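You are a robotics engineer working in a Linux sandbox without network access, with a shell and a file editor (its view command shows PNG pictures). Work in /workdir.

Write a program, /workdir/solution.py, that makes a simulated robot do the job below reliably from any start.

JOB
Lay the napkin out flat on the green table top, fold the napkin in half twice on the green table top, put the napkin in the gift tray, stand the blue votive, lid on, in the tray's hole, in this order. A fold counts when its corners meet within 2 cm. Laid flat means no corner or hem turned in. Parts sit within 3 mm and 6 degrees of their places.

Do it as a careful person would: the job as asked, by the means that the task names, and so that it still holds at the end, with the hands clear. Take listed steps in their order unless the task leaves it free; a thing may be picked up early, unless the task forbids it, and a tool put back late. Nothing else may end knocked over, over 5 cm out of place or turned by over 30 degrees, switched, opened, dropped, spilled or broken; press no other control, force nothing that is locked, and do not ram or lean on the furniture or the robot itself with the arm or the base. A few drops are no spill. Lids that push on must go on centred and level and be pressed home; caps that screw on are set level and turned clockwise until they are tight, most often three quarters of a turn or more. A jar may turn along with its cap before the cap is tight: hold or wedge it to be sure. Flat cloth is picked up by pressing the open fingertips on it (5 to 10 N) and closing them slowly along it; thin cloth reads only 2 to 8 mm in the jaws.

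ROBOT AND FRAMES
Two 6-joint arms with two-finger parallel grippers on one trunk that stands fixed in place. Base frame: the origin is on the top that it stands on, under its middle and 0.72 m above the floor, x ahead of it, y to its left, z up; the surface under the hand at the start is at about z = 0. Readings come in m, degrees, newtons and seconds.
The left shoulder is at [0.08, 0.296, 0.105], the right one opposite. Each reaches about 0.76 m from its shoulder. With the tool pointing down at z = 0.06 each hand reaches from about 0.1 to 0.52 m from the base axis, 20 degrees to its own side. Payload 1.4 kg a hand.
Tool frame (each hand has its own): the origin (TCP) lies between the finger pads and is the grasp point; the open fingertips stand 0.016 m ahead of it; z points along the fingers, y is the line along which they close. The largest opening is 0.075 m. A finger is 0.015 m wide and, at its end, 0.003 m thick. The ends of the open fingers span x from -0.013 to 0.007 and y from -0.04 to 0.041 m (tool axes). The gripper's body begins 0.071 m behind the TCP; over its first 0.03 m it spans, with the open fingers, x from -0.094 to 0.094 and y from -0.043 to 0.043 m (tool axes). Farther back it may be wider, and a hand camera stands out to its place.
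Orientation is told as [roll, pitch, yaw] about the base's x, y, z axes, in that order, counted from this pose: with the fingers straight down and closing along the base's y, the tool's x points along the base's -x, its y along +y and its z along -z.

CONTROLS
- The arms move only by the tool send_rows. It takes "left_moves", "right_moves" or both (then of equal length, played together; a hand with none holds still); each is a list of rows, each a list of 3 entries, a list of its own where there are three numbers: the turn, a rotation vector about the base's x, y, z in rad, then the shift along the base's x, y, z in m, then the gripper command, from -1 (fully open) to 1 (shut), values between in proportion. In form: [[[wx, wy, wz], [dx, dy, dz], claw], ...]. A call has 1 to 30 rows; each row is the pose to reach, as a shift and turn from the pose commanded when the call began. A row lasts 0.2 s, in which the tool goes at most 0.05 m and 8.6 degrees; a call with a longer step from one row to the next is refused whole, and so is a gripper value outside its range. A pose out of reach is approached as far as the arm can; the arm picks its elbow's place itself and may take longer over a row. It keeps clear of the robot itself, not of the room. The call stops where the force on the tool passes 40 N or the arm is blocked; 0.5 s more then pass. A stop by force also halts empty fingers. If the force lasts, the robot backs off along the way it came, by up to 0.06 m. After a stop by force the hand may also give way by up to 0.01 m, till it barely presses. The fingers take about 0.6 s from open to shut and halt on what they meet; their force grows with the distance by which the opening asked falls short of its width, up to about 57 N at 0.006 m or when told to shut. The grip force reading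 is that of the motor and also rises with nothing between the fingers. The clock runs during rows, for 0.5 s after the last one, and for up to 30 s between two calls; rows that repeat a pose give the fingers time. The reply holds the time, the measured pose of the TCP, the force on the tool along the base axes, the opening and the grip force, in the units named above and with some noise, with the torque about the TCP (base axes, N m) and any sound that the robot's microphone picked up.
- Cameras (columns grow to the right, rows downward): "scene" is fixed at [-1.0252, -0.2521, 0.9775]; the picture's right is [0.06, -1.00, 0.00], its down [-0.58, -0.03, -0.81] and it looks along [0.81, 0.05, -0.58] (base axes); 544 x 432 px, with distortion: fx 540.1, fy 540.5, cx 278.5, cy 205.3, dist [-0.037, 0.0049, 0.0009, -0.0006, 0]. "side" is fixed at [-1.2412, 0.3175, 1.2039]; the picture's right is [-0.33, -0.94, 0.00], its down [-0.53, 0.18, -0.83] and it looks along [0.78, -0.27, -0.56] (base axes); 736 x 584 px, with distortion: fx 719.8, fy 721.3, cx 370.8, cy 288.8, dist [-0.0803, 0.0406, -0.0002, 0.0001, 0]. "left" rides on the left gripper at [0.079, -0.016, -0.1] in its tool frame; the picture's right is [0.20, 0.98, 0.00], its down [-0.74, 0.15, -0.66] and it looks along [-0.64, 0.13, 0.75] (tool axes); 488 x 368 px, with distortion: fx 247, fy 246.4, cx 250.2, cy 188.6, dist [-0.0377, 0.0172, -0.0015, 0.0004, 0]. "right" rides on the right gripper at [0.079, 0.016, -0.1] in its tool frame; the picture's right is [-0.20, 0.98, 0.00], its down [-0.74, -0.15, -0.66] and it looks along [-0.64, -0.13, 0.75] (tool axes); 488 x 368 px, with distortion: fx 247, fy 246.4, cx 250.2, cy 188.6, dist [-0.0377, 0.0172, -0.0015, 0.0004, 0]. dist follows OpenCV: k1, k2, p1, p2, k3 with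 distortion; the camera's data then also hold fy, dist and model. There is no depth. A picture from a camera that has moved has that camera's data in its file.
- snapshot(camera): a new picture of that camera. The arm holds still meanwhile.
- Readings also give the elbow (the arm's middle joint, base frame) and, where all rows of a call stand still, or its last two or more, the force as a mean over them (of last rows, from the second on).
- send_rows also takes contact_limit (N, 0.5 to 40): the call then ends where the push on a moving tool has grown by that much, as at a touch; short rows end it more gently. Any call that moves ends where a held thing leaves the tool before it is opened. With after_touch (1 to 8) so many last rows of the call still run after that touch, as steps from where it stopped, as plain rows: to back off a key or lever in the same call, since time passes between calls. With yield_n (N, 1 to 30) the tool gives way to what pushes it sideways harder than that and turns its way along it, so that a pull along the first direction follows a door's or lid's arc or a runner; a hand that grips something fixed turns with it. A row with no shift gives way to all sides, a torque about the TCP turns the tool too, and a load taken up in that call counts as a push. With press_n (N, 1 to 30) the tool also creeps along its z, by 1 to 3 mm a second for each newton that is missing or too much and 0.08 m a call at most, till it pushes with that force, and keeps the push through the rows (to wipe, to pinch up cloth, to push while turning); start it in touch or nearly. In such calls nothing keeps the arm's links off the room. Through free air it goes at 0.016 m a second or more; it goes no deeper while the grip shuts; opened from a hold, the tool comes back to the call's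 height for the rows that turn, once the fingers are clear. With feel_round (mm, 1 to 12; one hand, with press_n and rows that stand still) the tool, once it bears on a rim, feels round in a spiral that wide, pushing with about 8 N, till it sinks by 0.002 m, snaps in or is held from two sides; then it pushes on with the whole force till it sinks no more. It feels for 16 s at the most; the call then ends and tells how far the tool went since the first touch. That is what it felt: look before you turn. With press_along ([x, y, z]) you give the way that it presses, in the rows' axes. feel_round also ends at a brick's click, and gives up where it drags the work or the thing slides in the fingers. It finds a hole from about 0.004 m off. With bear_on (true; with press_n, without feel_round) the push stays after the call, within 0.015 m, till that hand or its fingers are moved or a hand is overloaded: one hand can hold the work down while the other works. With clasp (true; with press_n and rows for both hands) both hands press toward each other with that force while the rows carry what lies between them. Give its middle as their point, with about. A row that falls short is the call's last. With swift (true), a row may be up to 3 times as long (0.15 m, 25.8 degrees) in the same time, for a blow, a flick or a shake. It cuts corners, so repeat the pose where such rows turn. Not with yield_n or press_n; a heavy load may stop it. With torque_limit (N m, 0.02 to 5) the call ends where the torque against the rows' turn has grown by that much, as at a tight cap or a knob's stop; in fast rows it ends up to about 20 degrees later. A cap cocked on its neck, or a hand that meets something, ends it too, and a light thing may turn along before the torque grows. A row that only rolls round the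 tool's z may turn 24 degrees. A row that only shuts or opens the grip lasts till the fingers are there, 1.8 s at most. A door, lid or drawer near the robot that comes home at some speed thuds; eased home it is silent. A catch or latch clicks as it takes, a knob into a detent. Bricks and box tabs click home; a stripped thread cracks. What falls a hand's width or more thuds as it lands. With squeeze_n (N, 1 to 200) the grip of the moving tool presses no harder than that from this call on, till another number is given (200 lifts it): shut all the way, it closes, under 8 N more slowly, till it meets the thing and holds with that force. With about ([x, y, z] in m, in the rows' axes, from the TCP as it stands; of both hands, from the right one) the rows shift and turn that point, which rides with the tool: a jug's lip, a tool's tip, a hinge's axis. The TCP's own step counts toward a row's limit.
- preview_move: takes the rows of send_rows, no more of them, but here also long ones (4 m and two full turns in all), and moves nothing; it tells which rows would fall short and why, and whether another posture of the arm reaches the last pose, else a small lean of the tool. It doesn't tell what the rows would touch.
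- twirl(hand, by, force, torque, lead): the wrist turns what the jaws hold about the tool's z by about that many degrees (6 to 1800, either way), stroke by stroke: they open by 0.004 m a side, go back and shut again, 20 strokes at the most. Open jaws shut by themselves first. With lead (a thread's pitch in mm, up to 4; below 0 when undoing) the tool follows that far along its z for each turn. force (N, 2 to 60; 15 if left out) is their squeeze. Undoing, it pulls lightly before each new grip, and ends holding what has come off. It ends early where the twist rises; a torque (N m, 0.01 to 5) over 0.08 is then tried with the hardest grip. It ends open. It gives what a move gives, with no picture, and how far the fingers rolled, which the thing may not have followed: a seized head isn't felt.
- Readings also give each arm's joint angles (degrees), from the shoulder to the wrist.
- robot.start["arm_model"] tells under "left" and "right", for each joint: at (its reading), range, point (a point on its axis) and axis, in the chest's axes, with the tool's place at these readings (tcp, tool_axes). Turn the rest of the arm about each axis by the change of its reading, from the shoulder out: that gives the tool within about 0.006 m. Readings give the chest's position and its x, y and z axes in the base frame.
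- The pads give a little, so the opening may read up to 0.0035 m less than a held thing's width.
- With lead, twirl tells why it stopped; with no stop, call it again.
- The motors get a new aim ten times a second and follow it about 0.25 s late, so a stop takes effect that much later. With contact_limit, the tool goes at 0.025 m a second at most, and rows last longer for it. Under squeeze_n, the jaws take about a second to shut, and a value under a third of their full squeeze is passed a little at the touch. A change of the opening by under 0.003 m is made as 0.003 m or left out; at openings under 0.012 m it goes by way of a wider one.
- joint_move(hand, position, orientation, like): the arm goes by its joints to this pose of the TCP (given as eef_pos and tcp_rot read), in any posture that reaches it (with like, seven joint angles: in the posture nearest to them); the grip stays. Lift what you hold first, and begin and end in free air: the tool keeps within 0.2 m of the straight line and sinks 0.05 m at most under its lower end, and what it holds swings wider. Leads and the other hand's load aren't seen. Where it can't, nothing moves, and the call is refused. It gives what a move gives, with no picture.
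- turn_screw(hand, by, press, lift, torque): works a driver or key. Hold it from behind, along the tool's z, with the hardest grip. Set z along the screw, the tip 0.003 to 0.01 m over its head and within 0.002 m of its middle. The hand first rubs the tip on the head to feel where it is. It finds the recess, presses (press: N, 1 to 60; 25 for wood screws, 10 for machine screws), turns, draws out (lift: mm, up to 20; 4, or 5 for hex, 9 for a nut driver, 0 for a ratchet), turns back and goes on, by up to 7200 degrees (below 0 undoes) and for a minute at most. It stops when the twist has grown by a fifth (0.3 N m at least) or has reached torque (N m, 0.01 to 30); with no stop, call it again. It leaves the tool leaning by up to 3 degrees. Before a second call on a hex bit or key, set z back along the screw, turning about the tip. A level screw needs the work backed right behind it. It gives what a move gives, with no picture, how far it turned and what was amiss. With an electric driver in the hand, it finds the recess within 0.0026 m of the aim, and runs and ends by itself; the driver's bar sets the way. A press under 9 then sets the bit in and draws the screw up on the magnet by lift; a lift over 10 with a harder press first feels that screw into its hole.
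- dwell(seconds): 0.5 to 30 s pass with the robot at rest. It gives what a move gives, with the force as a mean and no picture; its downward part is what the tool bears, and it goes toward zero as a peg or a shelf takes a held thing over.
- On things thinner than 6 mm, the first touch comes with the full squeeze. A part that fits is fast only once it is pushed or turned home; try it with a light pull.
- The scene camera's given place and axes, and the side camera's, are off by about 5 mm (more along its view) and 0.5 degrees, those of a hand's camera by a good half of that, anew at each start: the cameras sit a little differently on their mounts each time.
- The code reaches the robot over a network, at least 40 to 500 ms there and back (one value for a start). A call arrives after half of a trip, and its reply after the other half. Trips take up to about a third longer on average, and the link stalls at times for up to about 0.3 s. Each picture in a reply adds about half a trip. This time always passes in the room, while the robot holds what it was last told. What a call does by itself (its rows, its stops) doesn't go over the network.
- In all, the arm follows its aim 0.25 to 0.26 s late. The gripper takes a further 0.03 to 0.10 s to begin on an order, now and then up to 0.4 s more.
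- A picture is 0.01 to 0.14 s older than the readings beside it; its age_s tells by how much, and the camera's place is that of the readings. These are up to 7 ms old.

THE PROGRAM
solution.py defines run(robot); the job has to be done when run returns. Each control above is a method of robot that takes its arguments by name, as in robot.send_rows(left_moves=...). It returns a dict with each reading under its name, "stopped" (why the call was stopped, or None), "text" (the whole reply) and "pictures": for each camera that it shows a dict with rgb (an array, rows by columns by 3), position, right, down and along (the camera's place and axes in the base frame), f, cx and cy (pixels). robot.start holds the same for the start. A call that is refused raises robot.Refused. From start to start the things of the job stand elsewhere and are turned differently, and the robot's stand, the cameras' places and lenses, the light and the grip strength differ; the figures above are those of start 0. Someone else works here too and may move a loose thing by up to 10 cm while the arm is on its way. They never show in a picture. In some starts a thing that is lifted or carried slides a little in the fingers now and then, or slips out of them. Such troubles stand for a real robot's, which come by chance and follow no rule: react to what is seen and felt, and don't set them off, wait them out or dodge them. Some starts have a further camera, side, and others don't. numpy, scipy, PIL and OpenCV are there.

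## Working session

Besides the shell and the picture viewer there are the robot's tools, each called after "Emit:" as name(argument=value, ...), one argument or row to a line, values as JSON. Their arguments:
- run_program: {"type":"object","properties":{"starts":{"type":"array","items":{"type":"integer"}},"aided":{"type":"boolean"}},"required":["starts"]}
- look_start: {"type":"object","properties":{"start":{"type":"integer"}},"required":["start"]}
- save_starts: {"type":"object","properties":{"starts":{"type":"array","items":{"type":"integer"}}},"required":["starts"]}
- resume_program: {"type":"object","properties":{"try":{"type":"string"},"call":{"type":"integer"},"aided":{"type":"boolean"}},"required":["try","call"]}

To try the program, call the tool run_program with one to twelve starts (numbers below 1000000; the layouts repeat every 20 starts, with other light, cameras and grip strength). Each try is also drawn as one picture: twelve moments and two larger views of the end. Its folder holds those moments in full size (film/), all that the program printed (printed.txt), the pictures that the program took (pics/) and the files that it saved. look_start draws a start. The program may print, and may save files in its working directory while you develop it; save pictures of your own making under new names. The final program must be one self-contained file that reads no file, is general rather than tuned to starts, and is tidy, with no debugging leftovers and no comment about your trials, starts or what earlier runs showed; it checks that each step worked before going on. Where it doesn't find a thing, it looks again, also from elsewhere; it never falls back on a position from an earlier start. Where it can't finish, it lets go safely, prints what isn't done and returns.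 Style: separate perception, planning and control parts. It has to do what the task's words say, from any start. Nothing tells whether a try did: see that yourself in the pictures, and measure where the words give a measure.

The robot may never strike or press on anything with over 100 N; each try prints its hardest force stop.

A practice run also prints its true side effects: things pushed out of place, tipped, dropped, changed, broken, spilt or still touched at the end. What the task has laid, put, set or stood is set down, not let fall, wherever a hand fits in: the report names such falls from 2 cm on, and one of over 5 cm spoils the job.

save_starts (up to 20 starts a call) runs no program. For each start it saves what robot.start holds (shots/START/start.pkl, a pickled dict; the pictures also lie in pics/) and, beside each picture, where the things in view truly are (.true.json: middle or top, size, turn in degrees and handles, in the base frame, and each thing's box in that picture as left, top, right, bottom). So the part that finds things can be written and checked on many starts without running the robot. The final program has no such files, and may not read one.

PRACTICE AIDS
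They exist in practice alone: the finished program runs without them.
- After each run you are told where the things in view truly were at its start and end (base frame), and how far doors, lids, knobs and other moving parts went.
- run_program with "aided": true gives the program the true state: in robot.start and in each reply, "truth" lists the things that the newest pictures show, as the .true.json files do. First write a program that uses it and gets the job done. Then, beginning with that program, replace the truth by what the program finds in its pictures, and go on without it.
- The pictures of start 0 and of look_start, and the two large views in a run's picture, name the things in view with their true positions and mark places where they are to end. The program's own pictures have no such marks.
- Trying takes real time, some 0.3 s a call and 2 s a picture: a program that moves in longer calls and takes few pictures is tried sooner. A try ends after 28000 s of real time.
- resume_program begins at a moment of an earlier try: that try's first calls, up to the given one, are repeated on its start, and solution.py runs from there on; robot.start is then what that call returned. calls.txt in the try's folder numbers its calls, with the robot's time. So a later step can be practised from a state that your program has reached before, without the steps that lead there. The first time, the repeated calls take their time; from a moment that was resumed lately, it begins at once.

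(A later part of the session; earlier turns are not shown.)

Emit:
run_program(
  starts=[240,241,242,243,244,245,246,247,248,249,250,251],
  aided=false,
)

```text
start 240: the program ran to its end; ended at 1322 s after 578 calls; force stops 0; side effects: none; picture: runs/107_start240/film.png
truly, at the start (base frame, m): napkin middle [0.152, -0.068, 0.019], its own corners [[0.138, 0.032, 0.001], [0.22, -0.03, 0.001], [0.109, -0.098, 0.022], [0.199, -0.034, 0.025]], 21% lying open; gift tray top [0.21, -0.707, 0.005], turned 90.0 degrees; votive candle middle [0.038, -0.537, 0.027], turned 33.0 degrees; votive lid middle [0.008, -0.628, 0.015], turned 96.0 degrees; gift tray middle [0.21, -0.67, 0.014], turned -90.0 degrees; door lever middle [0.472, 0.561, 0.301], turned to -0.0 degrees (shut 0.0, open 40.0)
truly, at the end (base frame, m): napkin middle [0.19, 0.051, 0.004], its own corners [[0.261, -0.026, 0.002], [0.26, -0.026, 0.008], [0.242, -0.046, 0.009], [0.252, -0.027, 0.004]], 27% lying open; gift tray top [0.21, -0.707, 0.005], turned 90.0 degrees; votive candle middle [0.038, -0.537, 0.027], turned 33.0 degrees; votive lid middle [0.008, -0.628, 0.015], turned 96.0 degrees; gift tray middle [0.21, -0.67, 0.014], turned -90.0 degrees; door lever middle [0.472, 0.561, 0.301], turned to -0.0 degrees (shut 0.0, open 40.0)
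truly, parts that move: door lever turns from 0 (shut) to 40 (open) degrees: -0 at the start, -0 to -0 on the way, -0 at the end
 spread: True
[51/215] survey: 0.295
[80/346] spread: True
[88/363] survey: 0.378
[121/474] spread: True
[130/491] survey: 0.683
[159/605] spread: True
[167/623] survey: 0.893
[198/764] spread: True
[206/784] survey: 0.590
[242/926] spread: True
[252/946] survey: 0.955
[286/1014] survey: 0.951
[306/1052] survey: 0.982
[337/1151] spread: True
[350/1176] survey: 0.702
[376/1288] spread: True
[385/1304] survey: 1.008
385 s, done: lay the napkin out flat
[407/1375] fold: True
[416/1389] survey: 0.524
[416/1389] corners_meet: 0 False
[462/1491] survey: 0.515
[466/1498] open_corner: 1 4.0
[466/1498] open_corner: 2 3.8
[466/1498] corners_meet: 1 True
466 s, done: fold it in half
[508/1680] fold: True
[514/1691] survey: 0.272
[514/1691] corners_meet: 1 False
[518/1697] open_corner: 1 16.3
[518/1697] corners_meet: 2 False
[547/1782] streak: True
[553/1794] survey: 0.285
[586/1934] spread: True
[595/1949] survey: 0.321
[625/2064] spread: True
[636/2084] survey: 0.593
[666/2196] spread: True
[671/2208] survey: 0.513
[702/2341] spread: True
[712/2358] survey: 0.982
712 s, done: lay the napkin out flat
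[733/2423] fold: True
[742/2436] survey: 0.520
[742/2436] corners_meet: 0 False
[790/2526] survey: 0.525
[793/2533] open_corner: 1 30.2
[793/2533] corners_meet: 1 False
[822/2617] spread: True
[831/2633] survey: 0.966
831 s, done: lay the napkin out flat
[853/2688] fold: True
[862/2701] survey: 0.525
[862/2701] corners_meet: 0 False
[904/2810] survey: 0.506
[908/2818] open_corner: 1 30.9
[908/2818] corners_meet: 1 False
[938/2973] spread: True
[946/2987] survey: 0.506
[974/3066] spread: False
[979/3105] survey: 0.298
[1009/3355] spread: True
[1016/3379] survey: 0.567
[1045/3533] spread: True
[1056/3560] survey: 0.952
[1096/3667] survey: 0.946
[1122/3733] survey: 0.940
[1150/3885] spread: True
[1158/3906] survey: 0.673
[1183/4021] spread: True
[1187/4033] survey: 0.977
1187 s, done: lay the napkin out flat
[1209/4123] fold: True
[1218/4138] survey: 0.534
[1218/4138] corners_meet: 0 False
[1256/4232] survey: 0.526
[1260/4240] open_corner: 1 11.8
[1260/4240] open_corner: 2 3.7
[1260/4240] corners_meet: 1 True
1260 s, done: fold it in half
[1297/4436] fold: True
[1307/4451] survey: 0.275
[1307/4451] corners_meet: 1 False
[1310/4455] open_corner: 1 26.6
[1310/4455] corners_meet: 2 False
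Giving up: the napkin would not come right. Not done: lay the napkin out flat; fold it in half; fold it in half again; put it in the tray; stand the votive in the tray's hole; put its lid on.

start 241: the program ran to its end; ended at 1416 s after 677 calls; force stops 0; side effects: none; picture: runs/107_start241/film.png
truly, at the start (base frame, m): napkin middle [0.144, -0.031, 0.021], its own corners [[0.123, 0.062, 0.001], [0.207, 0.008, 0.002], [0.047, -0.11, 0.001], [0.143, 0.007, 0.045]], 20% lying open; green table top top [0.198, -0.32, 0.0], turned 90.0 degrees; gift tray top [0.21, -0.707, 0.005], turned 90.0 degrees; votive candle middle [0.014, -0.458, 0.027], turned -133.0 degrees; votive lid middle [0.032, -0.668, 0.015], turned 144.0 degrees; gift tray middle [0.21, -0.67, 0.014], turned -90.0 degrees; door lever middle [0.472, 0.561, 0.301], turned to -0.0 degrees (shut 0.0, open 40.0)
truly, at the end (base frame, m): napkin middle [0.208, -0.716, 0.011], its own corners [[0.136, -0.773, 0.006], [0.134, -0.766, 0.007], [0.133, -0.76, 0.006], [0.132, -0.749, 0.008]], 25% lying open; green table top top [0.198, -0.32, 0.0], turned 90.0 degrees; gift tray top [0.21, -0.707, 0.005], turned 90.0 degrees; votive candle middle [0.106, -0.474, 0.027], turned -127.0 degrees; votive lid middle [0.032, -0.668, 0.015], turned 144.0 degrees; gift tray middle [0.21, -0.67, 0.014], turned -90.0 degrees; door lever middle [0.472, 0.561, 0.301], turned to -0.0 degrees (shut 0.0, open 40.0)
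truly, parts that move: door lever turns from 0 (shut) to 40 (open) degrees: -0 at the start, -0 to -0 on the way, -0 at the end; left window handle turns from 0 (shut) to 90 (open) degrees: 0 at the start, 0 to 0 on the way, 0 at the end
[14/21] survey: 0.213
[46/207] spread: True
[55/225] survey: 0.342
[88/346] spread: True
[92/357] survey: 0.875
[122/440] spread: True
[126/451] survey: 0.978
[151/496] survey: 0.971
[182/600] spread: True
[192/619] survey: 0.688
[221/725] spread: True
[225/740] survey: 1.023
225 s, done: lay the napkin out flat
[249/806] fold: True
[258/820] survey: 0.532
[258/820] corners_meet: 0 False
[306/906] survey: 0.510
[311/914] open_corner: 1 5.6
[311/914] open_corner: 2 4.1
[311/914] corners_meet: 1 True
311 s, done: fold it in half
[355/1112] fold: True
[364/1125] survey: 0.287
[364/1125] corners_meet: 1 False
[364/1125] corners_meet: 2 False
[389/1219] streak: True
[397/1233] survey: 0.488
[430/1370] spread: True
[440/1394] survey: 0.375
[471/1534] spread: True
[481/1552] survey: 0.440
[516/1688] spread: True
[525/1707] survey: 0.847
[555/1799] spread: True
[565/1818] survey: 0.586
[585/1860] survey: 0.591
[620/1947] spread: True
[630/1961] survey: 0.871
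[664/2008] survey: 0.841
[698/2110] spread: True
[707/2126] survey: 0.991
[733/2166] survey: 1.008
733 s, done: lay the napkin out flat
[756/2229] fold: True
[765/2242] survey: 0.524
[765/2242] corners_meet: 0 False
[811/2354] survey: 0.518
[816/2363] open_corner: 1 1.4
[816/2363] open_corner: 2 1.9
[816/2363] corners_meet: 1 True
816 s, done: fold it in half
[870/2640] fold: True
[882/2655] survey: 0.278
[882/2655] corners_meet: 1 False
[885/2659] open_corner: 1 4.4
[885/2659] corners_meet: 2 True
885 s, done: fold it in half again
[935/2914] deliver: True
[941/2930] put_in_tray: True
941 s, done: put it in the tray
[960/2957] play: stopped in row 8 (right hand): the held thing left the tool; the commanded pose is now the
[964/2961] move_part: False
[982/2981] move_part: False
[1042/3052] move_part: False
Looking again: the votive was not found.
[1190/3299] move_part: False
[1214/3334] move_part: False
Looking again: the votive was not found.
Giving up: the votive was not found. Not done: stand the votive in the tray's hole; put its lid on.

start 242: the program ran to its end; ended at 1315 s after 508 calls; force stops 0; side effects: none; picture: runs/107_start242/film.png
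truly, at the start (base frame, m): napkin middle [0.128, -0.011, 0.017], its own corners [[0.082, 0.069, 0.001], [0.177, 0.042, 0.006], [0.096, -0.086, 0.018], [0.124, 0.049, 0.047]], 21% lying open; green table top top [0.198, -0.32, 0.0], turned 90.0 degrees; gift tray top [0.21, -0.707, 0.005], turned 90.0 degrees; votive candle middle [0.02, -0.573, 0.027], turned -45.0 degrees; votive lid middle [0.023, -0.671, 0.015], turned -4.0 degrees; gift tray middle [0.21, -0.67, 0.014], turned -90.0 degrees; door lever middle [0.472, 0.561, 0.301], turned to -0.0 degrees (shut 0.0, open 40.0)
truly, at the end (base frame, m): napkin middle [0.213, -0.713, 0.01], its own corners [[0.152, -0.774, 0.006], [0.149, -0.769, 0.019], [0.139, -0.766, 0.008], [0.147, -0.766, 0.007]], 24% lying open; green table top top [0.198, -0.32, 0.0], turned 90.0 degrees; gift tray top [0.21, -0.707, 0.005], turned 90.0 degrees; votive candle middle [0.212, -0.568, 0.032], turned -21.0 degrees; votive lid middle [0.211, -0.567, 0.068], turned 54.0 degrees; gift tray middle [0.21, -0.67, 0.014], turned -90.0 degrees; door lever middle [0.472, 0.561, 0.301], turned to -0.0 degrees (shut 0.0, open 40.0)
truly, parts that move: door lever turns from 0 (shut) to 40 (open) degrees: -0 at the start, -0 to -0 on the way, -0 at the end
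[18/25] survey: 0.212
[51/245] spread: True
[61/277] survey: 0.324
[99/437] spread: True
[108/455] survey: 0.500
[144/616] spread: True
[153/641] survey: 0.394
[184/756] spread: True
[200/779] survey: 0.887
[210/792] play: fell short
[210/792] spread: False
[219/807] survey: 0.886
[249/857] survey: 0.845
[283/976] spread: True
[292/992] survey: 0.913
[341/1073] survey: 0.911
[366/1114] survey: 0.903
[399/1255] spread: True
[413/1277] survey: 0.639
[450/1406] spread: True
[466/1435] survey: 1.009
[493/1481] survey: 1.011
493 s, done: lay the napkin out flat
[518/1537] fold: True
[532/1554] survey: 0.525
[532/1554] corners_meet: 0 False
[581/1657] survey: 0.513
[585/1663] open_corner: 1 1.3
[585/1663] open_corner: 2 2.1
[585/1663] corners_meet: 1 True
585 s, done: fold it in half
[629/1829] fold: True
[633/1837] survey: 0.277
[633/1837] corners_meet: 1 False
[637/1841] open_corner: 1 31.3
[637/1841] corners_meet: 2 False
[665/1918] streak: True
[674/1932] survey: 0.450
[709/2035] spread: False
[718/2054] survey: 0.463
[753/2179] spread: True
[762/2199] survey: 0.467
[794/2238] survey: 0.461
[830/2387] spread: True
[843/2411] survey: 0.923
[869/2453] survey: 0.916
[902/2549] spread: True
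[914/2569] survey: 0.680
[947/2621] survey: 0.678
[980/2729] spread: True
[991/2752] survey: 1.010
991 s, done: lay the napkin out flat
[1016/2861] fold: True
[1026/2878] survey: 0.518
[1026/2878] corners_meet: 0 False
[1077/2977] survey: 0.518
[1082/2985] open_corner: 1 0.5
[1082/2985] open_corner: 2 2.8
[1082/2985] corners_meet: 1 True
1082 s, done: fold it in half
[1104/3027] fold: False
[1116/3050] survey: 0.520
[1123/3060] open_corner: 1 3.8
[1123/3060] open_corner: 2 5.1
[1123/3060] corners_meet: 1 True
[1165/3378] fold: True
[1169/3388] survey: 0.273
[1169/3388] corners_meet: 1 False
[1173/3393] open_corner: 1 7.3
[1173/3393] corners_meet: 2 True
1173 s, done: fold it in half again
[1215/3710] deliver: True
[1220/3729] put_in_tray: True
1220 s, done: put it in the tray
[1259/3799] move_part: True
1267 s, done: stand the votive in the tray's hole
[1301/3878] move_part: True
1308 s, done: put its lid on

start 243: the program ran to its end; ended at 1421 s after 597 calls; force stops 0; side effects: none; picture: runs/107_start243/film.png
truly, at the start (base frame, m): napkin middle [0.196, -0.052, 0.017], its own corners [[0.194, 0.058, 0.001], [0.266, -0.012, 0.001], [0.155, -0.088, 0.021], [0.281, -0.066, 0.001]], 24% lying open; gift tray top [0.21, -0.707, 0.005], turned 90.0 degrees; votive candle middle [0.023, -0.599, 0.027], turned -101.0 degrees; votive lid middle [0.05, -0.79, 0.015], turned -76.0 degrees; gift tray middle [0.21, -0.67, 0.014], turned -90.0 degrees; door lever middle [0.472, 0.561, 0.301], turned to -0.0 degrees (shut 0.0, open 40.0)
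truly, at the end (base frame, m): napkin middle [0.208, 0.008, 0.002], its own corners [[0.064, -0.158, 0.005], [0.365, -0.125, 0.001], [0.351, 0.174, 0.005], [0.045, 0.149, 0.001]], 96% lying open; gift tray top [0.21, -0.707, 0.005], turned 90.0 degrees; votive candle middle [0.023, -0.599, 0.027], turned -101.0 degrees; votive lid middle [0.05, -0.79, 0.015], turned -76.0 degrees; gift tray middle [0.21, -0.67, 0.014], turned -90.0 degrees; door lever middle [0.472, 0.561, 0.301], turned to -0.0 degrees (shut 0.0, open 40.0)
truly, parts that move: door lever turns from 0 (shut) to 40 (open) degrees: -0 at the start, -0 to -0 on the way, -0 at the end
[12/22] survey: 0.246
[44/189] spread: True
[53/209] survey: 0.499
[84/341] spread: True
[95/362] survey: 0.463
[124/452] spread: True
[132/465] survey: 0.986
132 s, done: lay the napkin out flat
[139/473] fold: False
[151/490] survey: 0.938
[151/490] corners_meet: 0 False
[151/490] corners_meet: 1 False
[180/582] spread: True
[192/605] survey: 0.969
[217/657] survey: 0.950
[245/701] survey: 0.944
[274/808] spread: True
[285/828] survey: 0.670
[315/926] spread: True
[323/942] survey: 0.980
323 s, done: lay the napkin out flat
[346/1008] fold: True
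[354/1021] survey: 0.498
[354/1021] corners_meet: 0 False
[395/1105] survey: 0.512
[399/1112] open_corner: 1 20.1
[399/1112] corners_meet: 1 False
[429/1227] spread: True
[438/1245] survey: 0.928
[456/1265] survey: 0.903
[488/1373] spread: True
[500/1394] survey: 1.007
[546/1480] survey: 0.974
[567/1510] survey: 0.992
[597/1605] spread: True
[606/1625] survey: 0.953
[635/1670] survey: 0.973
[678/1740] survey: 0.956
[707/1815] spread: True
[716/1836] survey: 0.942
[760/1906] survey: 0.938
[798/1964] survey: 0.945
[828/2060] spread: True
[837/2076] survey: 0.676
[873/2129] survey: 0.668
[903/2222] spread: True
[910/2237] survey: 0.947
[942/2309] survey: 0.994
[971/2362] survey: 0.980
971 s, done: lay the napkin out flat
[992/2428] fold: True
[1000/2440] survey: 0.540
[1000/2440] corners_meet: 0 False
[1046/2526] survey: 0.547
[1049/2531] open_corner: 1 7.4
[1049/2531] open_corner: 2 18.4
[1049/2531] corners_meet: 1 False
[1079/2626] spread: True
[1097/2655] survey: 0.489
[1126/2781] spread: True
[1134/2801] survey: 0.566
[1186/2909] survey: 0.555
[1214/3007] spread: True
[1222/3021] survey: 0.860
[1254/3195] spread: True
[1263/3219] survey: 0.909
[1292/3388] spread: True
[1300/3411] survey: 0.612
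[1331/3487] survey: 0.622
[1361/3645] spread: True
[1369/3667] survey: 0.941
[1412/3788] survey: 0.953
Giving up: the napkin would not come right. Not done: lay the napkin out flat; fold it in half; fold it in half again; put it in the tray; stand the votive in the tray's hole; put its lid on.

start 244: the program ran to its end; ended at 1362 s after 626 calls; force stops 0; side effects: none; picture: runs/107_start244/film.png
truly, at the start (base frame, m): napkin middle [0.128, -0.039, 0.018], its own corners [[0.075, 0.053, 0.001], [0.171, 0.023, 0.004], [0.099, -0.104, 0.029], [0.119, 0.004, 0.044]], 22% lying open; gift tray top [0.21, -0.707, 0.005], turned 90.0 degrees; votive candle middle [0.012, -0.444, 0.027], turned 179.0 degrees; votive lid middle [0.015, -0.761, 0.015], turned 158.0 degrees; gift tray middle [0.21, -0.67, 0.014], turned -90.0 degrees; door lever middle [0.472, 0.561, 0.301], turned to -0.0 degrees (shut 0.0, open 40.0)
truly, at the end (base frame, m): napkin middle [0.259, 0.002, 0.011], its own corners [[0.211, 0.178, 0.001], [0.226, -0.035, 0.008], [0.259, -0.123, 0.001], [0.171, -0.018, 0.008]], 37% lying open; gift tray top [0.21, -0.707, 0.005], turned 90.0 degrees; votive candle middle [0.012, -0.444, 0.027], turned 179.0 degrees; votive lid middle [0.015, -0.761, 0.015], turned 158.0 degrees; gift tray middle [0.21, -0.67, 0.014], turned -90.0 degrees; door lever middle [0.472, 0.561, 0.301], turned to -0.0 degrees (shut 0.0, open 40.0)
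truly, parts that move: door lever turns from 0 (shut) to 40 (open) degrees: -0 at the start, -0 to -0 on the way, -0 at the end
 hand): the arm was blocked (arm near the robot's body); the command
[136/531] survey: 0.922
[180/608] survey: 0.932
[209/737] spread: True
[216/757] survey: 0.658
[249/826] survey: 0.655
[275/924] spread: True
[283/940] survey: 1.006
[309/987] survey: 1.007
[326/1020] survey: 0.999
[354/1118] spread: True
[364/1137] survey: 0.688
[395/1276] spread: True
[405/1294] survey: 1.029
[433/1335] survey: 1.026
[464/1387] survey: 1.018
[494/1512] spread: True
[503/1527] survey: 0.994
[530/1620] spread: True
[538/1640] survey: 0.693
[566/1735] spread: True
[570/1745] survey: 1.009
[596/1785] survey: 1.011
596 s, done: lay the napkin out flat
[614/1838] fold: True
[623/1855] survey: 0.538
[623/1855] corners_meet: 0 False
[660/1930] survey: 0.541
[664/1936] open_corner: 1 23.1
[664/1936] corners_meet: 1 False
[689/2013] spread: True
[699/2035] survey: 0.997
[724/2082] survey: 0.944
[738/2115] play: stopped in row 6 (left hand): the held thing left the tool; the commanded pose is now the 
[754/2179] spread: False
[762/2196] survey: 0.400
[792/2346] spread: True
[802/2367] survey: 0.841
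[809/2378] play: fell short
[809/2378] spread: False
[815/2390] survey: 0.842
[839/2436] survey: 0.813
[870/2544] spread: True
[881/2561] survey: 0.999
[903/2595] survey: 0.997
[945/2668] survey: 0.992
945 s, done: lay the napkin out flat
[965/2722] fold: True
[972/2735] survey: 0.526
[972/2735] corners_meet: 0 False
[1016/2843] survey: 0.522
[1020/2851] open_corner: 1 4.7
[1020/2851] open_corner: 2 2.4
[1020/2851] corners_meet: 1 True
1020 s, done: fold it in half
[1043/2966] fold: False
[1053/2986] survey: 0.495
[1053/2986] corners_meet: 1 False
[1053/2986] corners_meet: 2 False
[1078/3061] spread: True
[1085/3076] survey: 0.988
[1119/3172] survey: 0.960
[1150/3354] spread: True
[1158/3381] survey: 0.958
[1187/3451] survey: 0.915
[1218/3640] spread: True
[1226/3664] survey: 0.886
[1243/3740] play: stopped in row 9 (left hand): the held thing left the tool; the commanded pose is now the 
[1246/3759] spread: False
[1252/3781] survey: 0.406
[1282/3973] spread: True
[1291/4000] survey: 0.521
[1323/4206] spread: True
[1330/4224] survey: 0.680
[1342/4257] play: stopped in row 3 (right hand): the held thing left the tool; the commanded pose is now the
[1352/4302] spread: False
[1358/4321] survey: 0.392
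Giving up: the napkin would not come right. Not done: lay the napkin out flat; fold it in half; fold it in half again; put it in the tray; stand the votive in the tray's hole; put its lid on.

start 245: the program ran to its end; ended at 746 s after 293 calls; force stops 0; side effects: none; picture: runs/107_start245/film.png
truly, at the start (base frame, m): napkin middle [0.185, -0.069, 0.019], its own corners [[0.143, 0.013, 0.001], [0.228, -0.009, 0.01], [0.179, -0.124, 0.02], [0.195, -0.022, 0.042]], 21% lying open; gift tray top [0.21, -0.707, 0.005], turned 90.0 degrees; votive candle middle [0.012, -0.487, 0.027], turned -153.0 degrees; votive lid middle [0.031, -0.639, 0.015], turned 115.0 degrees; gift tray middle [0.21, -0.67, 0.014], turned -90.0 degrees; door lever middle [0.472, 0.561, 0.301], turned to -0.0 degrees (shut 0.0, open 40.0)
truly, at the end (base frame, m): napkin middle [0.208, -0.718, 0.011], its own corners [[0.132, -0.77, 0.009], [0.142, -0.773, 0.01], [0.146, -0.776, 0.014], [0.142, -0.778, 0.007]], 24% lying open; gift tray top [0.21, -0.707, 0.005], turned 90.0 degrees; votive candle middle [0.21, -0.567, 0.032], turned -108.0 degrees; votive lid middle [0.21, -0.566, 0.068], turned 150.0 degrees; gift tray middle [0.21, -0.67, 0.014], turned -90.0 degrees; door lever middle [0.472, 0.561, 0.301], turned to -0.0 degrees (shut 0.0, open 40.0)
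truly, parts that move: door lever turns from 0 (shut) to 40 (open) degrees: -0 at the start, -0 to -0 on the way, -0 at the end
[14/22] survey: 0.220
[49/211] spread: True
[57/231] survey: 0.319
[87/344] spread: True
[98/362] survey: 0.938
[128/452] spread: True
[141/476] survey: 0.682
[175/570] spread: True
[183/585] survey: 0.953
[215/642] survey: 0.945
[256/795] spread: True
[264/812] survey: 0.966
[293/864] survey: 0.945
[324/919] survey: 0.954
[356/1021] spread: True
[370/1042] survey: 0.677
[405/1103] survey: 0.673
[438/1210] spread: True
[445/1230] survey: 0.974
445 s, done: lay the napkin out flat
[469/1306] fold: True
[482/1324] survey: 0.500
[482/1324] corners_meet: 0 False
[519/1435] survey: 0.514
[526/1447] open_corner: 1 2.6
[526/1447] open_corner: 2 4.4
[526/1447] corners_meet: 1 True
526 s, done: fold it in half
[567/1641] fold: True
[574/1653] survey: 0.268
[574/1653] corners_meet: 1 False
[578/1659] open_corner: 1 13.1
[578/1659] corners_meet: 2 True
578 s, done: fold it in half again
[629/1827] deliver: True
[634/1841] put_in_tray: True
634 s, done: put it in the tray
[671/1894] move_part: True
679 s, done: stand the votive in the tray's hole
[730/1986] move_part: True
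739 s, done: put its lid on

start 246: the program ran to its end; ended at 503 s after 248 calls; force stops 0; side effects: none; picture: runs/107_start246/film.png
truly, at the start (base frame, m): napkin middle [0.142, -0.024, 0.018], its own corners [[0.116, 0.065, 0.001], [0.2, 0.022, 0.005], [0.154, -0.085, 0.029], [0.155, 0.017, 0.035]], 23% lying open; gift tray top [0.21, -0.707, 0.005], turned 90.0 degrees; votive candle middle [0.027, -0.549, 0.027], turned 21.0 degrees; votive lid middle [0.014, -0.653, 0.015], turned 82.0 degrees; gift tray middle [0.21, -0.67, 0.014], turned -90.0 degrees; door lever middle [0.472, 0.561, 0.301], turned to -0.0 degrees (shut 0.0, open 40.0)
truly, at the end (base frame, m): napkin middle [0.223, -0.716, 0.01], its own corners [[0.149, -0.761, 0.009], [0.15, -0.763, 0.007], [0.141, -0.751, 0.009], [0.15, -0.754, 0.008]], 24% lying open; green table top top [0.199, -0.32, 0.0], turned 90.0 degrees; gift tray top [0.21, -0.707, 0.005], turned 90.0 degrees; votive candle middle [0.211, -0.566, 0.032], turned 48.0 degrees; votive lid middle [0.211, -0.565, 0.068], turned 120.0 degrees; gift tray middle [0.21, -0.67, 0.014], turned -90.0 degrees; door lever middle [0.472, 0.561, 0.301], turned to -0.0 degrees (shut 0.0, open 40.0)
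truly, parts that move: door lever turns from 0 (shut) to 40 (open) degrees: -0 at the start, -0 to -0 on the way, -0 at the end; left window handle turns from 0 (shut) to 90 (open) degrees: 0 at the start, 0 to 0 on the way, 0 at the end
[14/21] survey: 0.240
[41/185] spread: True
[48/205] survey: 0.347
[77/327] spread: True
[85/343] survey: 0.661
[108/372] survey: 0.658
[138/468] spread: True
[148/485] survey: 0.761
[174/595] spread: True
[186/622] survey: 0.559
[211/674] survey: 0.553
[239/787] spread: True
[243/798] survey: 0.983
243 s, done: lay the napkin out flat
[264/856] fold: True
[271/867] survey: 0.525
[271/867] corners_meet: 0 False
[319/963] survey: 0.523
[324/970] open_corner: 1 3.5
[324/971] open_corner: 2 7.3
[324/971] corners_meet: 1 True
324 s, done: fold it in half
[364/1131] fold: True
[370/1142] survey: 0.288
[370/1142] corners_meet: 1 False
[374/1147] open_corner: 1 12.1
[374/1147] corners_meet: 2 True
374 s, done: fold it in half again
[408/1365] deliver: True
[412/1377] put_in_tray: True
412 s, done: put it in the tray
[442/1430] move_part: True
448 s, done: stand the votive in the tray's hole
[459/1451] move_part: False
[491/1498] move_part: True
498 s, done: put its lid on

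start 247: the program ran to its end; ended at 879 s after 417 calls; force stops 0; side effects: none; picture: runs/107_start247/film.png
truly, at the start (base frame, m): napkin middle [0.231, -0.043, 0.017], its own corners [[0.237, 0.052, 0.001], [0.303, -0.024, 0.004], [0.212, -0.098, 0.024], [0.261, -0.015, 0.035]], 23% lying open; green table top top [0.199, -0.32, 0.0], turned 90.0 degrees; gift tray top [0.21, -0.707, 0.005], turned 90.0 degrees; votive candle middle [0.05, -0.543, 0.027], turned -108.0 degrees; votive lid middle [0.012, -0.777, 0.015], turned -164.0 degrees; gift tray middle [0.21, -0.67, 0.014], turned -90.0 degrees; door lever middle [0.472, 0.561, 0.301], turned to -0.0 degrees (shut 0.0, open 40.0)
truly, at the end (base frame, m): napkin middle [0.211, -0.711, 0.011], its own corners [[0.148, -0.773, 0.009], [0.149, -0.766, 0.009], [0.14, -0.77, 0.013], [0.147, -0.771, 0.013]], 24% lying open; green table top top [0.199, -0.32, 0.0], turned 90.0 degrees; gift tray top [0.21, -0.707, 0.005], turned 90.0 degrees; votive candle middle [0.21, -0.567, 0.032], turned -77.0 degrees; votive lid middle [0.21, -0.567, 0.068], turned -180.0 degrees; gift tray middle [0.21, -0.67, 0.014], turned -90.0 degrees; door lever middle [0.472, 0.561, 0.301], turned to -0.0 degrees (shut 0.0, open 40.0)
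truly, parts that move: door lever turns from 0 (shut) to 40 (open) degrees: -0 at the start, -0 to -0 on the way, -0 at the end
[11/18] survey: 0.248
[43/227] spread: True
[50/244] survey: 0.389
[75/344] spread: True
[83/357] survey: 1.024
83 s, done: lay the napkin out flat
[104/410] fold: True
[112/422] survey: 0.528
[112/422] corners_meet: 0 False
[153/502] survey: 0.520
[156/509] open_corner: 1 6.9
[156/509] open_corner: 2 1.8
[156/509] corners_meet: 1 True
156 s, done: fold it in half
[191/671] fold: True
[199/683] survey: 0.279
[199/683] corners_meet: 1 False
[202/687] open_corner: 1 18.9
[202/687] corners_meet: 2 False
[225/789] streak: True
[230/801] survey: 0.177
[250/894] streak: True
[256/912] survey: 0.251
[284/1073] spread: True
[293/1092] survey: 0.342
[323/1237] spread: True
[330/1262] survey: 0.379
[358/1403] spread: True
[366/1426] survey: 0.339
[392/1543] spread: True
[396/1552] survey: 0.525
[428/1697] spread: True
[437/1717] survey: 0.517
[469/1759] survey: 0.511
[495/1844] spread: True
[505/1866] survey: 0.907
[535/1954] spread: True
[541/1965] survey: 0.660
[566/2078] spread: True
[576/2095] survey: 1.007
[604/2143] survey: 0.999
[631/2194] survey: 0.996
631 s, done: lay the napkin out flat
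[650/2254] play: fell short
[650/2254] fold: True
[659/2269] survey: 0.531
[659/2269] corners_meet: 0 False
[700/2375] survey: 0.515
[705/2383] open_corner: 1 3.0
[705/2383] open_corner: 2 2.4
[705/2383] corners_meet: 1 True
705 s, done: fold it in half
[742/2547] fold: True
[750/2558] survey: 0.271
[750/2558] corners_meet: 1 False
[753/2561] open_corner: 1 11.9
[753/2561] corners_meet: 2 True
753 s, done: fold it in half again
[797/2729] deliver: True
[801/2743] put_in_tray: True
801 s, done: put it in the tray
[829/2796] move_part: True
835 s, done: stand the votive in the tray's hole
[870/2869] move_part: True
874 s, done: put its lid on

start 248: the program ran to its end; ended at 1325 s after 537 calls; force stops 0; side effects: none; picture: runs/107_start248/film.png
truly, at the start (base frame, m): napkin middle [0.181, -0.02, 0.016], its own corners [[0.17, 0.084, 0.001], [0.24, 0.013, 0.001], [0.066, -0.116, 0.001], [0.273, -0.006, 0.001]], 29% lying open; green table top top [0.198, -0.32, 0.0], turned 90.0 degrees; gift tray top [0.21, -0.707, 0.005], turned 90.0 degrees; votive candle middle [0.003, -0.554, 0.027], turned 156.0 degrees; votive lid middle [0.019, -0.657, 0.015], turned -164.0 degrees; gift tray middle [0.21, -0.67, 0.014], turned -90.0 degrees; door lever middle [0.472, 0.561, 0.301], turned to -0.0 degrees (shut 0.0, open 40.0)
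truly, at the end (base frame, m): napkin middle [0.272, -0.01, 0.005], its own corners [[0.357, -0.15, 0.001], [0.331, 0.135, 0.006], [0.353, 0.105, 0.022], [0.335, -0.168, 0.002]], 47% lying open; green table top top [0.198, -0.32, 0.0], turned 90.0 degrees; gift tray top [0.21, -0.707, 0.005], turned 90.0 degrees; votive candle middle [0.003, -0.554, 0.027], turned 156.0 degrees; votive lid middle [0.019, -0.657, 0.015], turned -164.0 degrees; gift tray middle [0.21, -0.67, 0.014], turned -90.0 degrees; door lever middle [0.472, 0.561, 0.301], turned to -0.0 degrees (shut 0.0, open 40.0)
truly, parts that move: door lever turns from 0 (shut) to 40 (open) degrees: -0 at the start, -0 to -0 on the way, -0 at the end
[12/20] survey: 0.307
[45/196] spread: True
[58/220] survey: 0.301
[91/380] spread: True
[100/396] survey: 0.365
[129/652] spread: True
[142/676] survey: 0.389
[175/839] spread: True
[183/858] survey: 0.360
[214/992] spread: True
[224/1011] survey: 0.454
[258/1141] spread: True
[270/1163] survey: 0.777
[310/1327] spread: True
[321/1347] survey: 0.946
[362/1437] survey: 0.920
[404/1516] survey: 0.915
[444/1664] spread: True
[456/1689] survey: 0.613
[477/1737] survey: 0.628
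[507/1824] spread: True
[511/1834] survey: 0.984
511 s, done: lay the napkin out flat
[535/1901] fold: True
[544/1915] survey: 0.522
[544/1915] corners_meet: 0 False
[592/1996] survey: 0.515
[596/2002] open_corner: 1 0.0
[596/2002] open_corner: 2 0.0
[596/2002] corners_meet: 1 True
596 s, done: fold it in half
[621/2093] fold: False
[629/2115] survey: 0.508
[632/2122] open_corner: 1 2.8
[632/2122] open_corner: 2 10.7
[632/2122] corners_meet: 1 False
[632/2122] corners_meet: 2 False
[663/2242] spread: True
[668/2258] survey: 0.485
[718/2366] survey: 0.489
[747/2468] spread: True
[760/2492] survey: 0.893
[806/2574] survey: 0.858
[837/2676] spread: True
[846/2693] survey: 0.940
[873/2742] survey: 0.938
[902/2803] survey: 0.893
[933/2962] spread: True
[944/2984] survey: 0.987
[970/3021] survey: 0.969
[1001/3149] spread: True
[1012/3198] survey: 0.662
[1045/3289] survey: 0.682
[1076/3462] spread: True
[1080/3479] survey: 1.003
[1104/3541] survey: 1.007
1104 s, done: lay the napkin out flat
[1128/3657] fold: True
[1137/3675] survey: 0.532
[1137/3675] corners_meet: 0 False
[1184/3831] survey: 0.515
[1189/3843] open_corner: 1 3.5
[1189/3843] open_corner: 2 6.6
[1189/3843] corners_meet: 1 True
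1189 s, done: fold it in half
[1226/4052] fold: True
[1238/4074] survey: 0.277
[1238/4074] corners_meet: 1 False
[1242/4082] open_corner: 1 32.4
[1242/4082] corners_meet: 2 False
[1266/4197] streak: True
[1273/4215] survey: 0.386
[1306/4389] spread: True
[1314/4413] survey: 0.491
Giving up: the napkin would not come right. Not done: lay the napkin out flat; fold it in half; fold it in half again; put it in the tray; stand the votive in the tray's hole; put its lid on.

start 249: the program ran to its end; ended at 774 s after 358 calls; force stops 0; side effects: none; picture: runs/107_start249/film.png
truly, at the start (base frame, m): napkin middle [0.151, 0.006, 0.016], its own corners [[0.123, 0.09, 0.001], [0.212, 0.055, 0.011], [0.161, -0.067, 0.027], [0.189, 0.037, 0.009]], 23% lying open; green table top top [0.198, -0.32, 0.0], turned 90.0 degrees; gift tray top [0.21, -0.707, 0.005], turned 90.0 degrees; votive candle middle [0.017, -0.524, 0.027], turned -158.0 degrees; votive lid middle [0.022, -0.663, 0.015], turned 148.0 degrees; gift tray middle [0.21, -0.67, 0.014], turned -90.0 degrees; door lever middle [0.472, 0.561, 0.301], turned to -0.0 degrees (shut 0.0, open 40.0)
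truly, at the end (base frame, m): napkin middle [0.208, -0.715, 0.01], its own corners [[0.135, -0.778, 0.021], [0.137, -0.766, 0.013], [0.141, -0.772, 0.008], [0.149, -0.782, 0.017]], 25% lying open; green table top top [0.198, -0.32, 0.0], turned 90.0 degrees; gift tray top [0.21, -0.707, 0.005], turned 90.0 degrees; votive candle middle [0.21, -0.568, 0.032], turned -115.0 degrees; votive lid middle [0.209, -0.568, 0.068], turned 180.0 degrees; gift tray middle [0.21, -0.67, 0.014], turned -90.0 degrees; door lever middle [0.472, 0.561, 0.301], turned to -0.0 degrees (shut 0.0, open 40.0)
truly, parts that move: door lever turns from 0 (shut) to 40 (open) degrees: -0 at the start, -0 to -0 on the way, -0 at the end; left window handle turns from 0 (shut) to 90 (open) degrees: 0 at the start, 0 to 0 on the way, 0 at the end
[14/24] survey: 0.230
[42/219] spread: True
[50/234] survey: 0.354
[76/335] spread: True
[84/351] survey: 0.987
84 s, done: lay the napkin out flat
[104/405] fold: True
[116/418] survey: 0.512
[116/418] corners_meet: 0 False
[155/494] survey: 0.503
[159/500] open_corner: 1 9.9
[159/500] corners_meet: 1 False
[185/584] spread: True
[191/599] survey: 0.972
[220/658] survey: 0.955
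[259/804] spread: True
[266/819] survey: 0.919
[301/889] survey: 0.914
[336/960] survey: 0.928
[364/1050] spread: True
[373/1069] survey: 0.640
[403/1128] survey: 0.648
[430/1241] spread: True
[441/1265] survey: 0.994
[471/1309] survey: 0.992
[498/1357] survey: 0.973
498 s, done: lay the napkin out flat
[519/1429] fold: True
[526/1443] survey: 0.514
[526/1443] corners_meet: 0 False
[569/1527] survey: 0.509
[573/1533] open_corner: 1 2.4
[573/1533] open_corner: 2 1.9
[573/1533] corners_meet: 1 True
573 s, done: fold it in half
[612/1709] fold: True
[629/1730] survey: 0.265
[629/1730] corners_meet: 1 False
[635/1738] open_corner: 1 10.5
[635/1738] corners_meet: 2 True
635 s, done: fold it in half again
[679/1900] deliver: True
[684/1911] put_in_tray: True
684 s, done: put it in the tray
[715/1959] move_part: True
721 s, done: stand the votive in the tray's hole
[765/2052] move_part: True
770 s, done: put its lid on

start 250: the program ran to its end; ended at 1419 s after 627 calls; force stops 0; side effects: none; picture: runs/107_start250/film.png
truly, at the start (base frame, m): napkin middle [0.195, 0.004, 0.019], its own corners [[0.145, 0.088, 0.001], [0.235, 0.068, 0.005], [0.209, -0.069, 0.042], [0.214, 0.065, 0.035]], 23% lying open; green table top top [0.199, -0.32, 0.0], turned 90.0 degrees; gift tray top [0.21, -0.707, 0.005], turned 90.0 degrees; votive candle middle [0.0, -0.494, 0.027], turned -99.0 degrees; votive lid middle [0.037, -0.628, 0.015], turned 66.0 degrees; gift tray middle [0.21, -0.67, 0.014], turned -90.0 degrees; door lever middle [0.472, 0.561, 0.301], turned to -0.0 degrees (shut 0.0, open 40.0)
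truly, at the end (base frame, m): napkin middle [0.219, -0.711, 0.01], its own corners [[0.171, -0.78, 0.024], [0.161, -0.758, 0.008], [0.142, -0.768, 0.011], [0.158, -0.773, 0.006]], 25% lying open; green table top top [0.199, -0.32, 0.0], turned 90.0 degrees; gift tray top [0.21, -0.707, 0.005], turned 90.0 degrees; votive candle middle [0.21, -0.567, 0.032], turned -53.0 degrees; votive lid middle [0.211, -0.567, 0.068], turned 105.0 degrees; gift tray middle [0.21, -0.67, 0.014], turned -90.0 degrees; door lever middle [0.472, 0.561, 0.301], turned to -0.0 degrees (shut 0.0, open 40.0)
truly, parts that move: door lever turns from 0 (shut) to 40 (open) degrees: -0 at the start, -0 to -0 on the way, -0 at the end
[14/22] survey: 0.232
[42/177] spread: True
[53/198] survey: 0.412
[82/327] spread: True
[96/351] survey: 0.759
[124/450] spread: True
[136/473] survey: 0.518
[164/517] survey: 0.521
[195/633] spread: True
[203/655] survey: 0.556
[231/780] spread: True
[239/796] survey: 0.973
[259/833] play: fell short
[266/844] survey: 0.975
[287/876] play: fell short
[298/891] survey: 0.963
[329/947] survey: 0.901
[338/961] play: stopped in row 4 (left hand): the arm was blocked (arm near the robot's body); the command
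[338/961] spread: False
[352/985] survey: 0.907
[381/1028] survey: 0.905
[411/1138] spread: True
[424/1158] survey: 0.797
[451/1211] survey: 0.797
[473/1291] streak: True
[477/1301] survey: 0.268
[506/1470] spread: True
[515/1491] survey: 0.534
[544/1622] spread: True
[553/1643] survey: 0.469
[588/1703] survey: 0.460
[618/1809] spread: True
[626/1824] survey: 0.621
[654/1925] spread: True
[662/1945] survey: 0.853
[692/2042] spread: True
[699/2059] survey: 0.501
[727/2177] spread: True
[736/2194] survey: 0.490
[762/2321] spread: False
[768/2339] survey: 0.388
[800/2475] spread: True
[811/2495] survey: 0.754
[839/2590] spread: True
[848/2606] survey: 0.659
[858/2619] play: fell short
[879/2663] survey: 0.659
[906/2788] spread: True
[914/2806] survey: 0.977
[959/2936] survey: 0.974
[985/2990] survey: 0.972
[1018/3074] spread: True
[1025/3094] survey: 0.678
[1052/3302] spread: True
[1060/3327] survey: 0.993
[1099/3438] survey: 0.984
1099 s, done: lay the napkin out flat
[1121/3532] fold: True
[1129/3548] survey: 0.521
[1129/3548] corners_meet: 0 False
[1169/3683] survey: 0.500
[1173/3691] open_corner: 1 2.2
[1173/3692] open_corner: 2 8.5
[1173/3692] corners_meet: 1 True
1173 s, done: fold it in half
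[1211/3922] fold: False
[1219/3940] survey: 0.490
[1227/3952] open_corner: 1 2.5
[1227/3952] open_corner: 2 9.8
[1227/3952] corners_meet: 1 True
[1268/4208] fold: True
[1274/4221] survey: 0.270
[1274/4221] corners_meet: 1 False
[1277/4226] open_corner: 1 17.9
[1277/4226] corners_meet: 2 True
1277 s, done: fold it in half again
[1323/4457] deliver: True
[1328/4471] put_in_tray: True
1328 s, done: put it in the tray
[1358/4524] move_part: True
1365 s, done: stand the votive in the tray's hole
[1408/4637] move_part: True
1414 s, done: put its lid on

start 251: the program ran to its end; ended at 1143 s after 479 calls; force stops 0; side effects: none; picture: runs/107_start251/film.png
truly, at the start (base frame, m): napkin middle [0.217, -0.062, 0.018], its own corners [[0.178, 0.025, 0.001], [0.277, -0.023, 0.006], [0.212, -0.122, 0.036], [0.228, -0.022, 0.038]], 23% lying open; green table top top [0.198, -0.32, 0.0], turned 90.0 degrees; gift tray top [0.21, -0.707, 0.005], turned 90.0 degrees; votive candle middle [0.076, -0.477, 0.027], turned -94.0 degrees; votive lid middle [0.022, -0.683, 0.015], turned -132.0 degrees; gift tray middle [0.21, -0.67, 0.014], turned -90.0 degrees; door lever middle [0.472, 0.561, 0.301], turned to -0.0 degrees (shut 0.0, open 40.0)
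truly, at the end (base frame, m): napkin middle [0.293, 0.027, 0.007], its own corners [[0.32, -0.163, 0.001], [0.179, 0.053, 0.019], [0.331, 0.219, 0.004], [0.249, 0.027, 0.012]], 36% lying open; green table top top [0.198, -0.32, 0.0], turned 90.0 degrees; gift tray top [0.21, -0.707, 0.005], turned 90.0 degrees; votive candle middle [0.076, -0.477, 0.027], turned -94.0 degrees; votive lid middle [0.022, -0.683, 0.015], turned -132.0 degrees; gift tray middle [0.21, -0.67, 0.014], turned -90.0 degrees; door lever middle [0.472, 0.561, 0.301], turned to -0.0 degrees (shut 0.0, open 40.0)
truly, parts that move: door lever turns from 0 (shut) to 40 (open) degrees: -0 at the start, -0 to -0 on the way, -0 at the end
[12/20] survey: 0.250
[42/174] spread: True
[50/196] survey: 0.339
[79/346] spread: True
[89/365] survey: 0.317
[119/475] spread: True
[127/489] survey: 0.403
[160/637] spread: True
[169/655] survey: 0.493
[185/696] play: stopped in row 3 (left hand): the held thing left the tool; the commanded pose is now the 
[200/772] spread: False
[205/785] survey: 0.234
[235/940] spread: True
[244/959] survey: 0.288
[275/1093] spread: True
[283/1111] survey: 0.289
[312/1257] spread: True
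[320/1273] survey: 0.663
[342/1315] survey: 0.655
[376/1523] spread: True
[387/1539] survey: 0.835
[418/1671] spread: True
[426/1688] survey: 0.487
[460/1754] play: fell short
[468/1765] survey: 0.474
[503/1879] spread: True
[511/1895] survey: 0.444
[542/1994] spread: True
[554/2017] survey: 0.779
[586/2068] survey: 0.762
[618/2171] spread: True
[630/2191] survey: 0.768
[652/2239] survey: 0.715
[684/2394] spread: True
[694/2416] survey: 0.773
[725/2528] spread: True
[733/2543] survey: 0.405
[770/2617] survey: 0.419
[807/2793] spread: True
[816/2814] survey: 0.330
[845/2985] spread: True
[855/3002] survey: 0.422
[886/3193] spread: True
[895/3224] survey: 0.451
[923/3419] spread: True
[931/3446] survey: 0.442
[962/3653] spread: True
[970/3679] survey: 0.433
[1001/3893] spread: True
[1011/3915] survey: 0.391
[1041/4083] spread: True
[1052/4112] survey: 0.391
[1083/4265] spread: True
[1093/4289] survey: 0.263
[1124/4469] spread: True
[1134/4490] survey: 0.363
Giving up: the napkin would not come right. Not done: lay the napkin out flat; fold it in half; fold it in half again; put it in the tray; stand the votive in the tray's hole; put its lid on.
```

```bash
cd /workdir; cp /tmp/w/final_0835.py solution.py
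```

```text
(no output)
```

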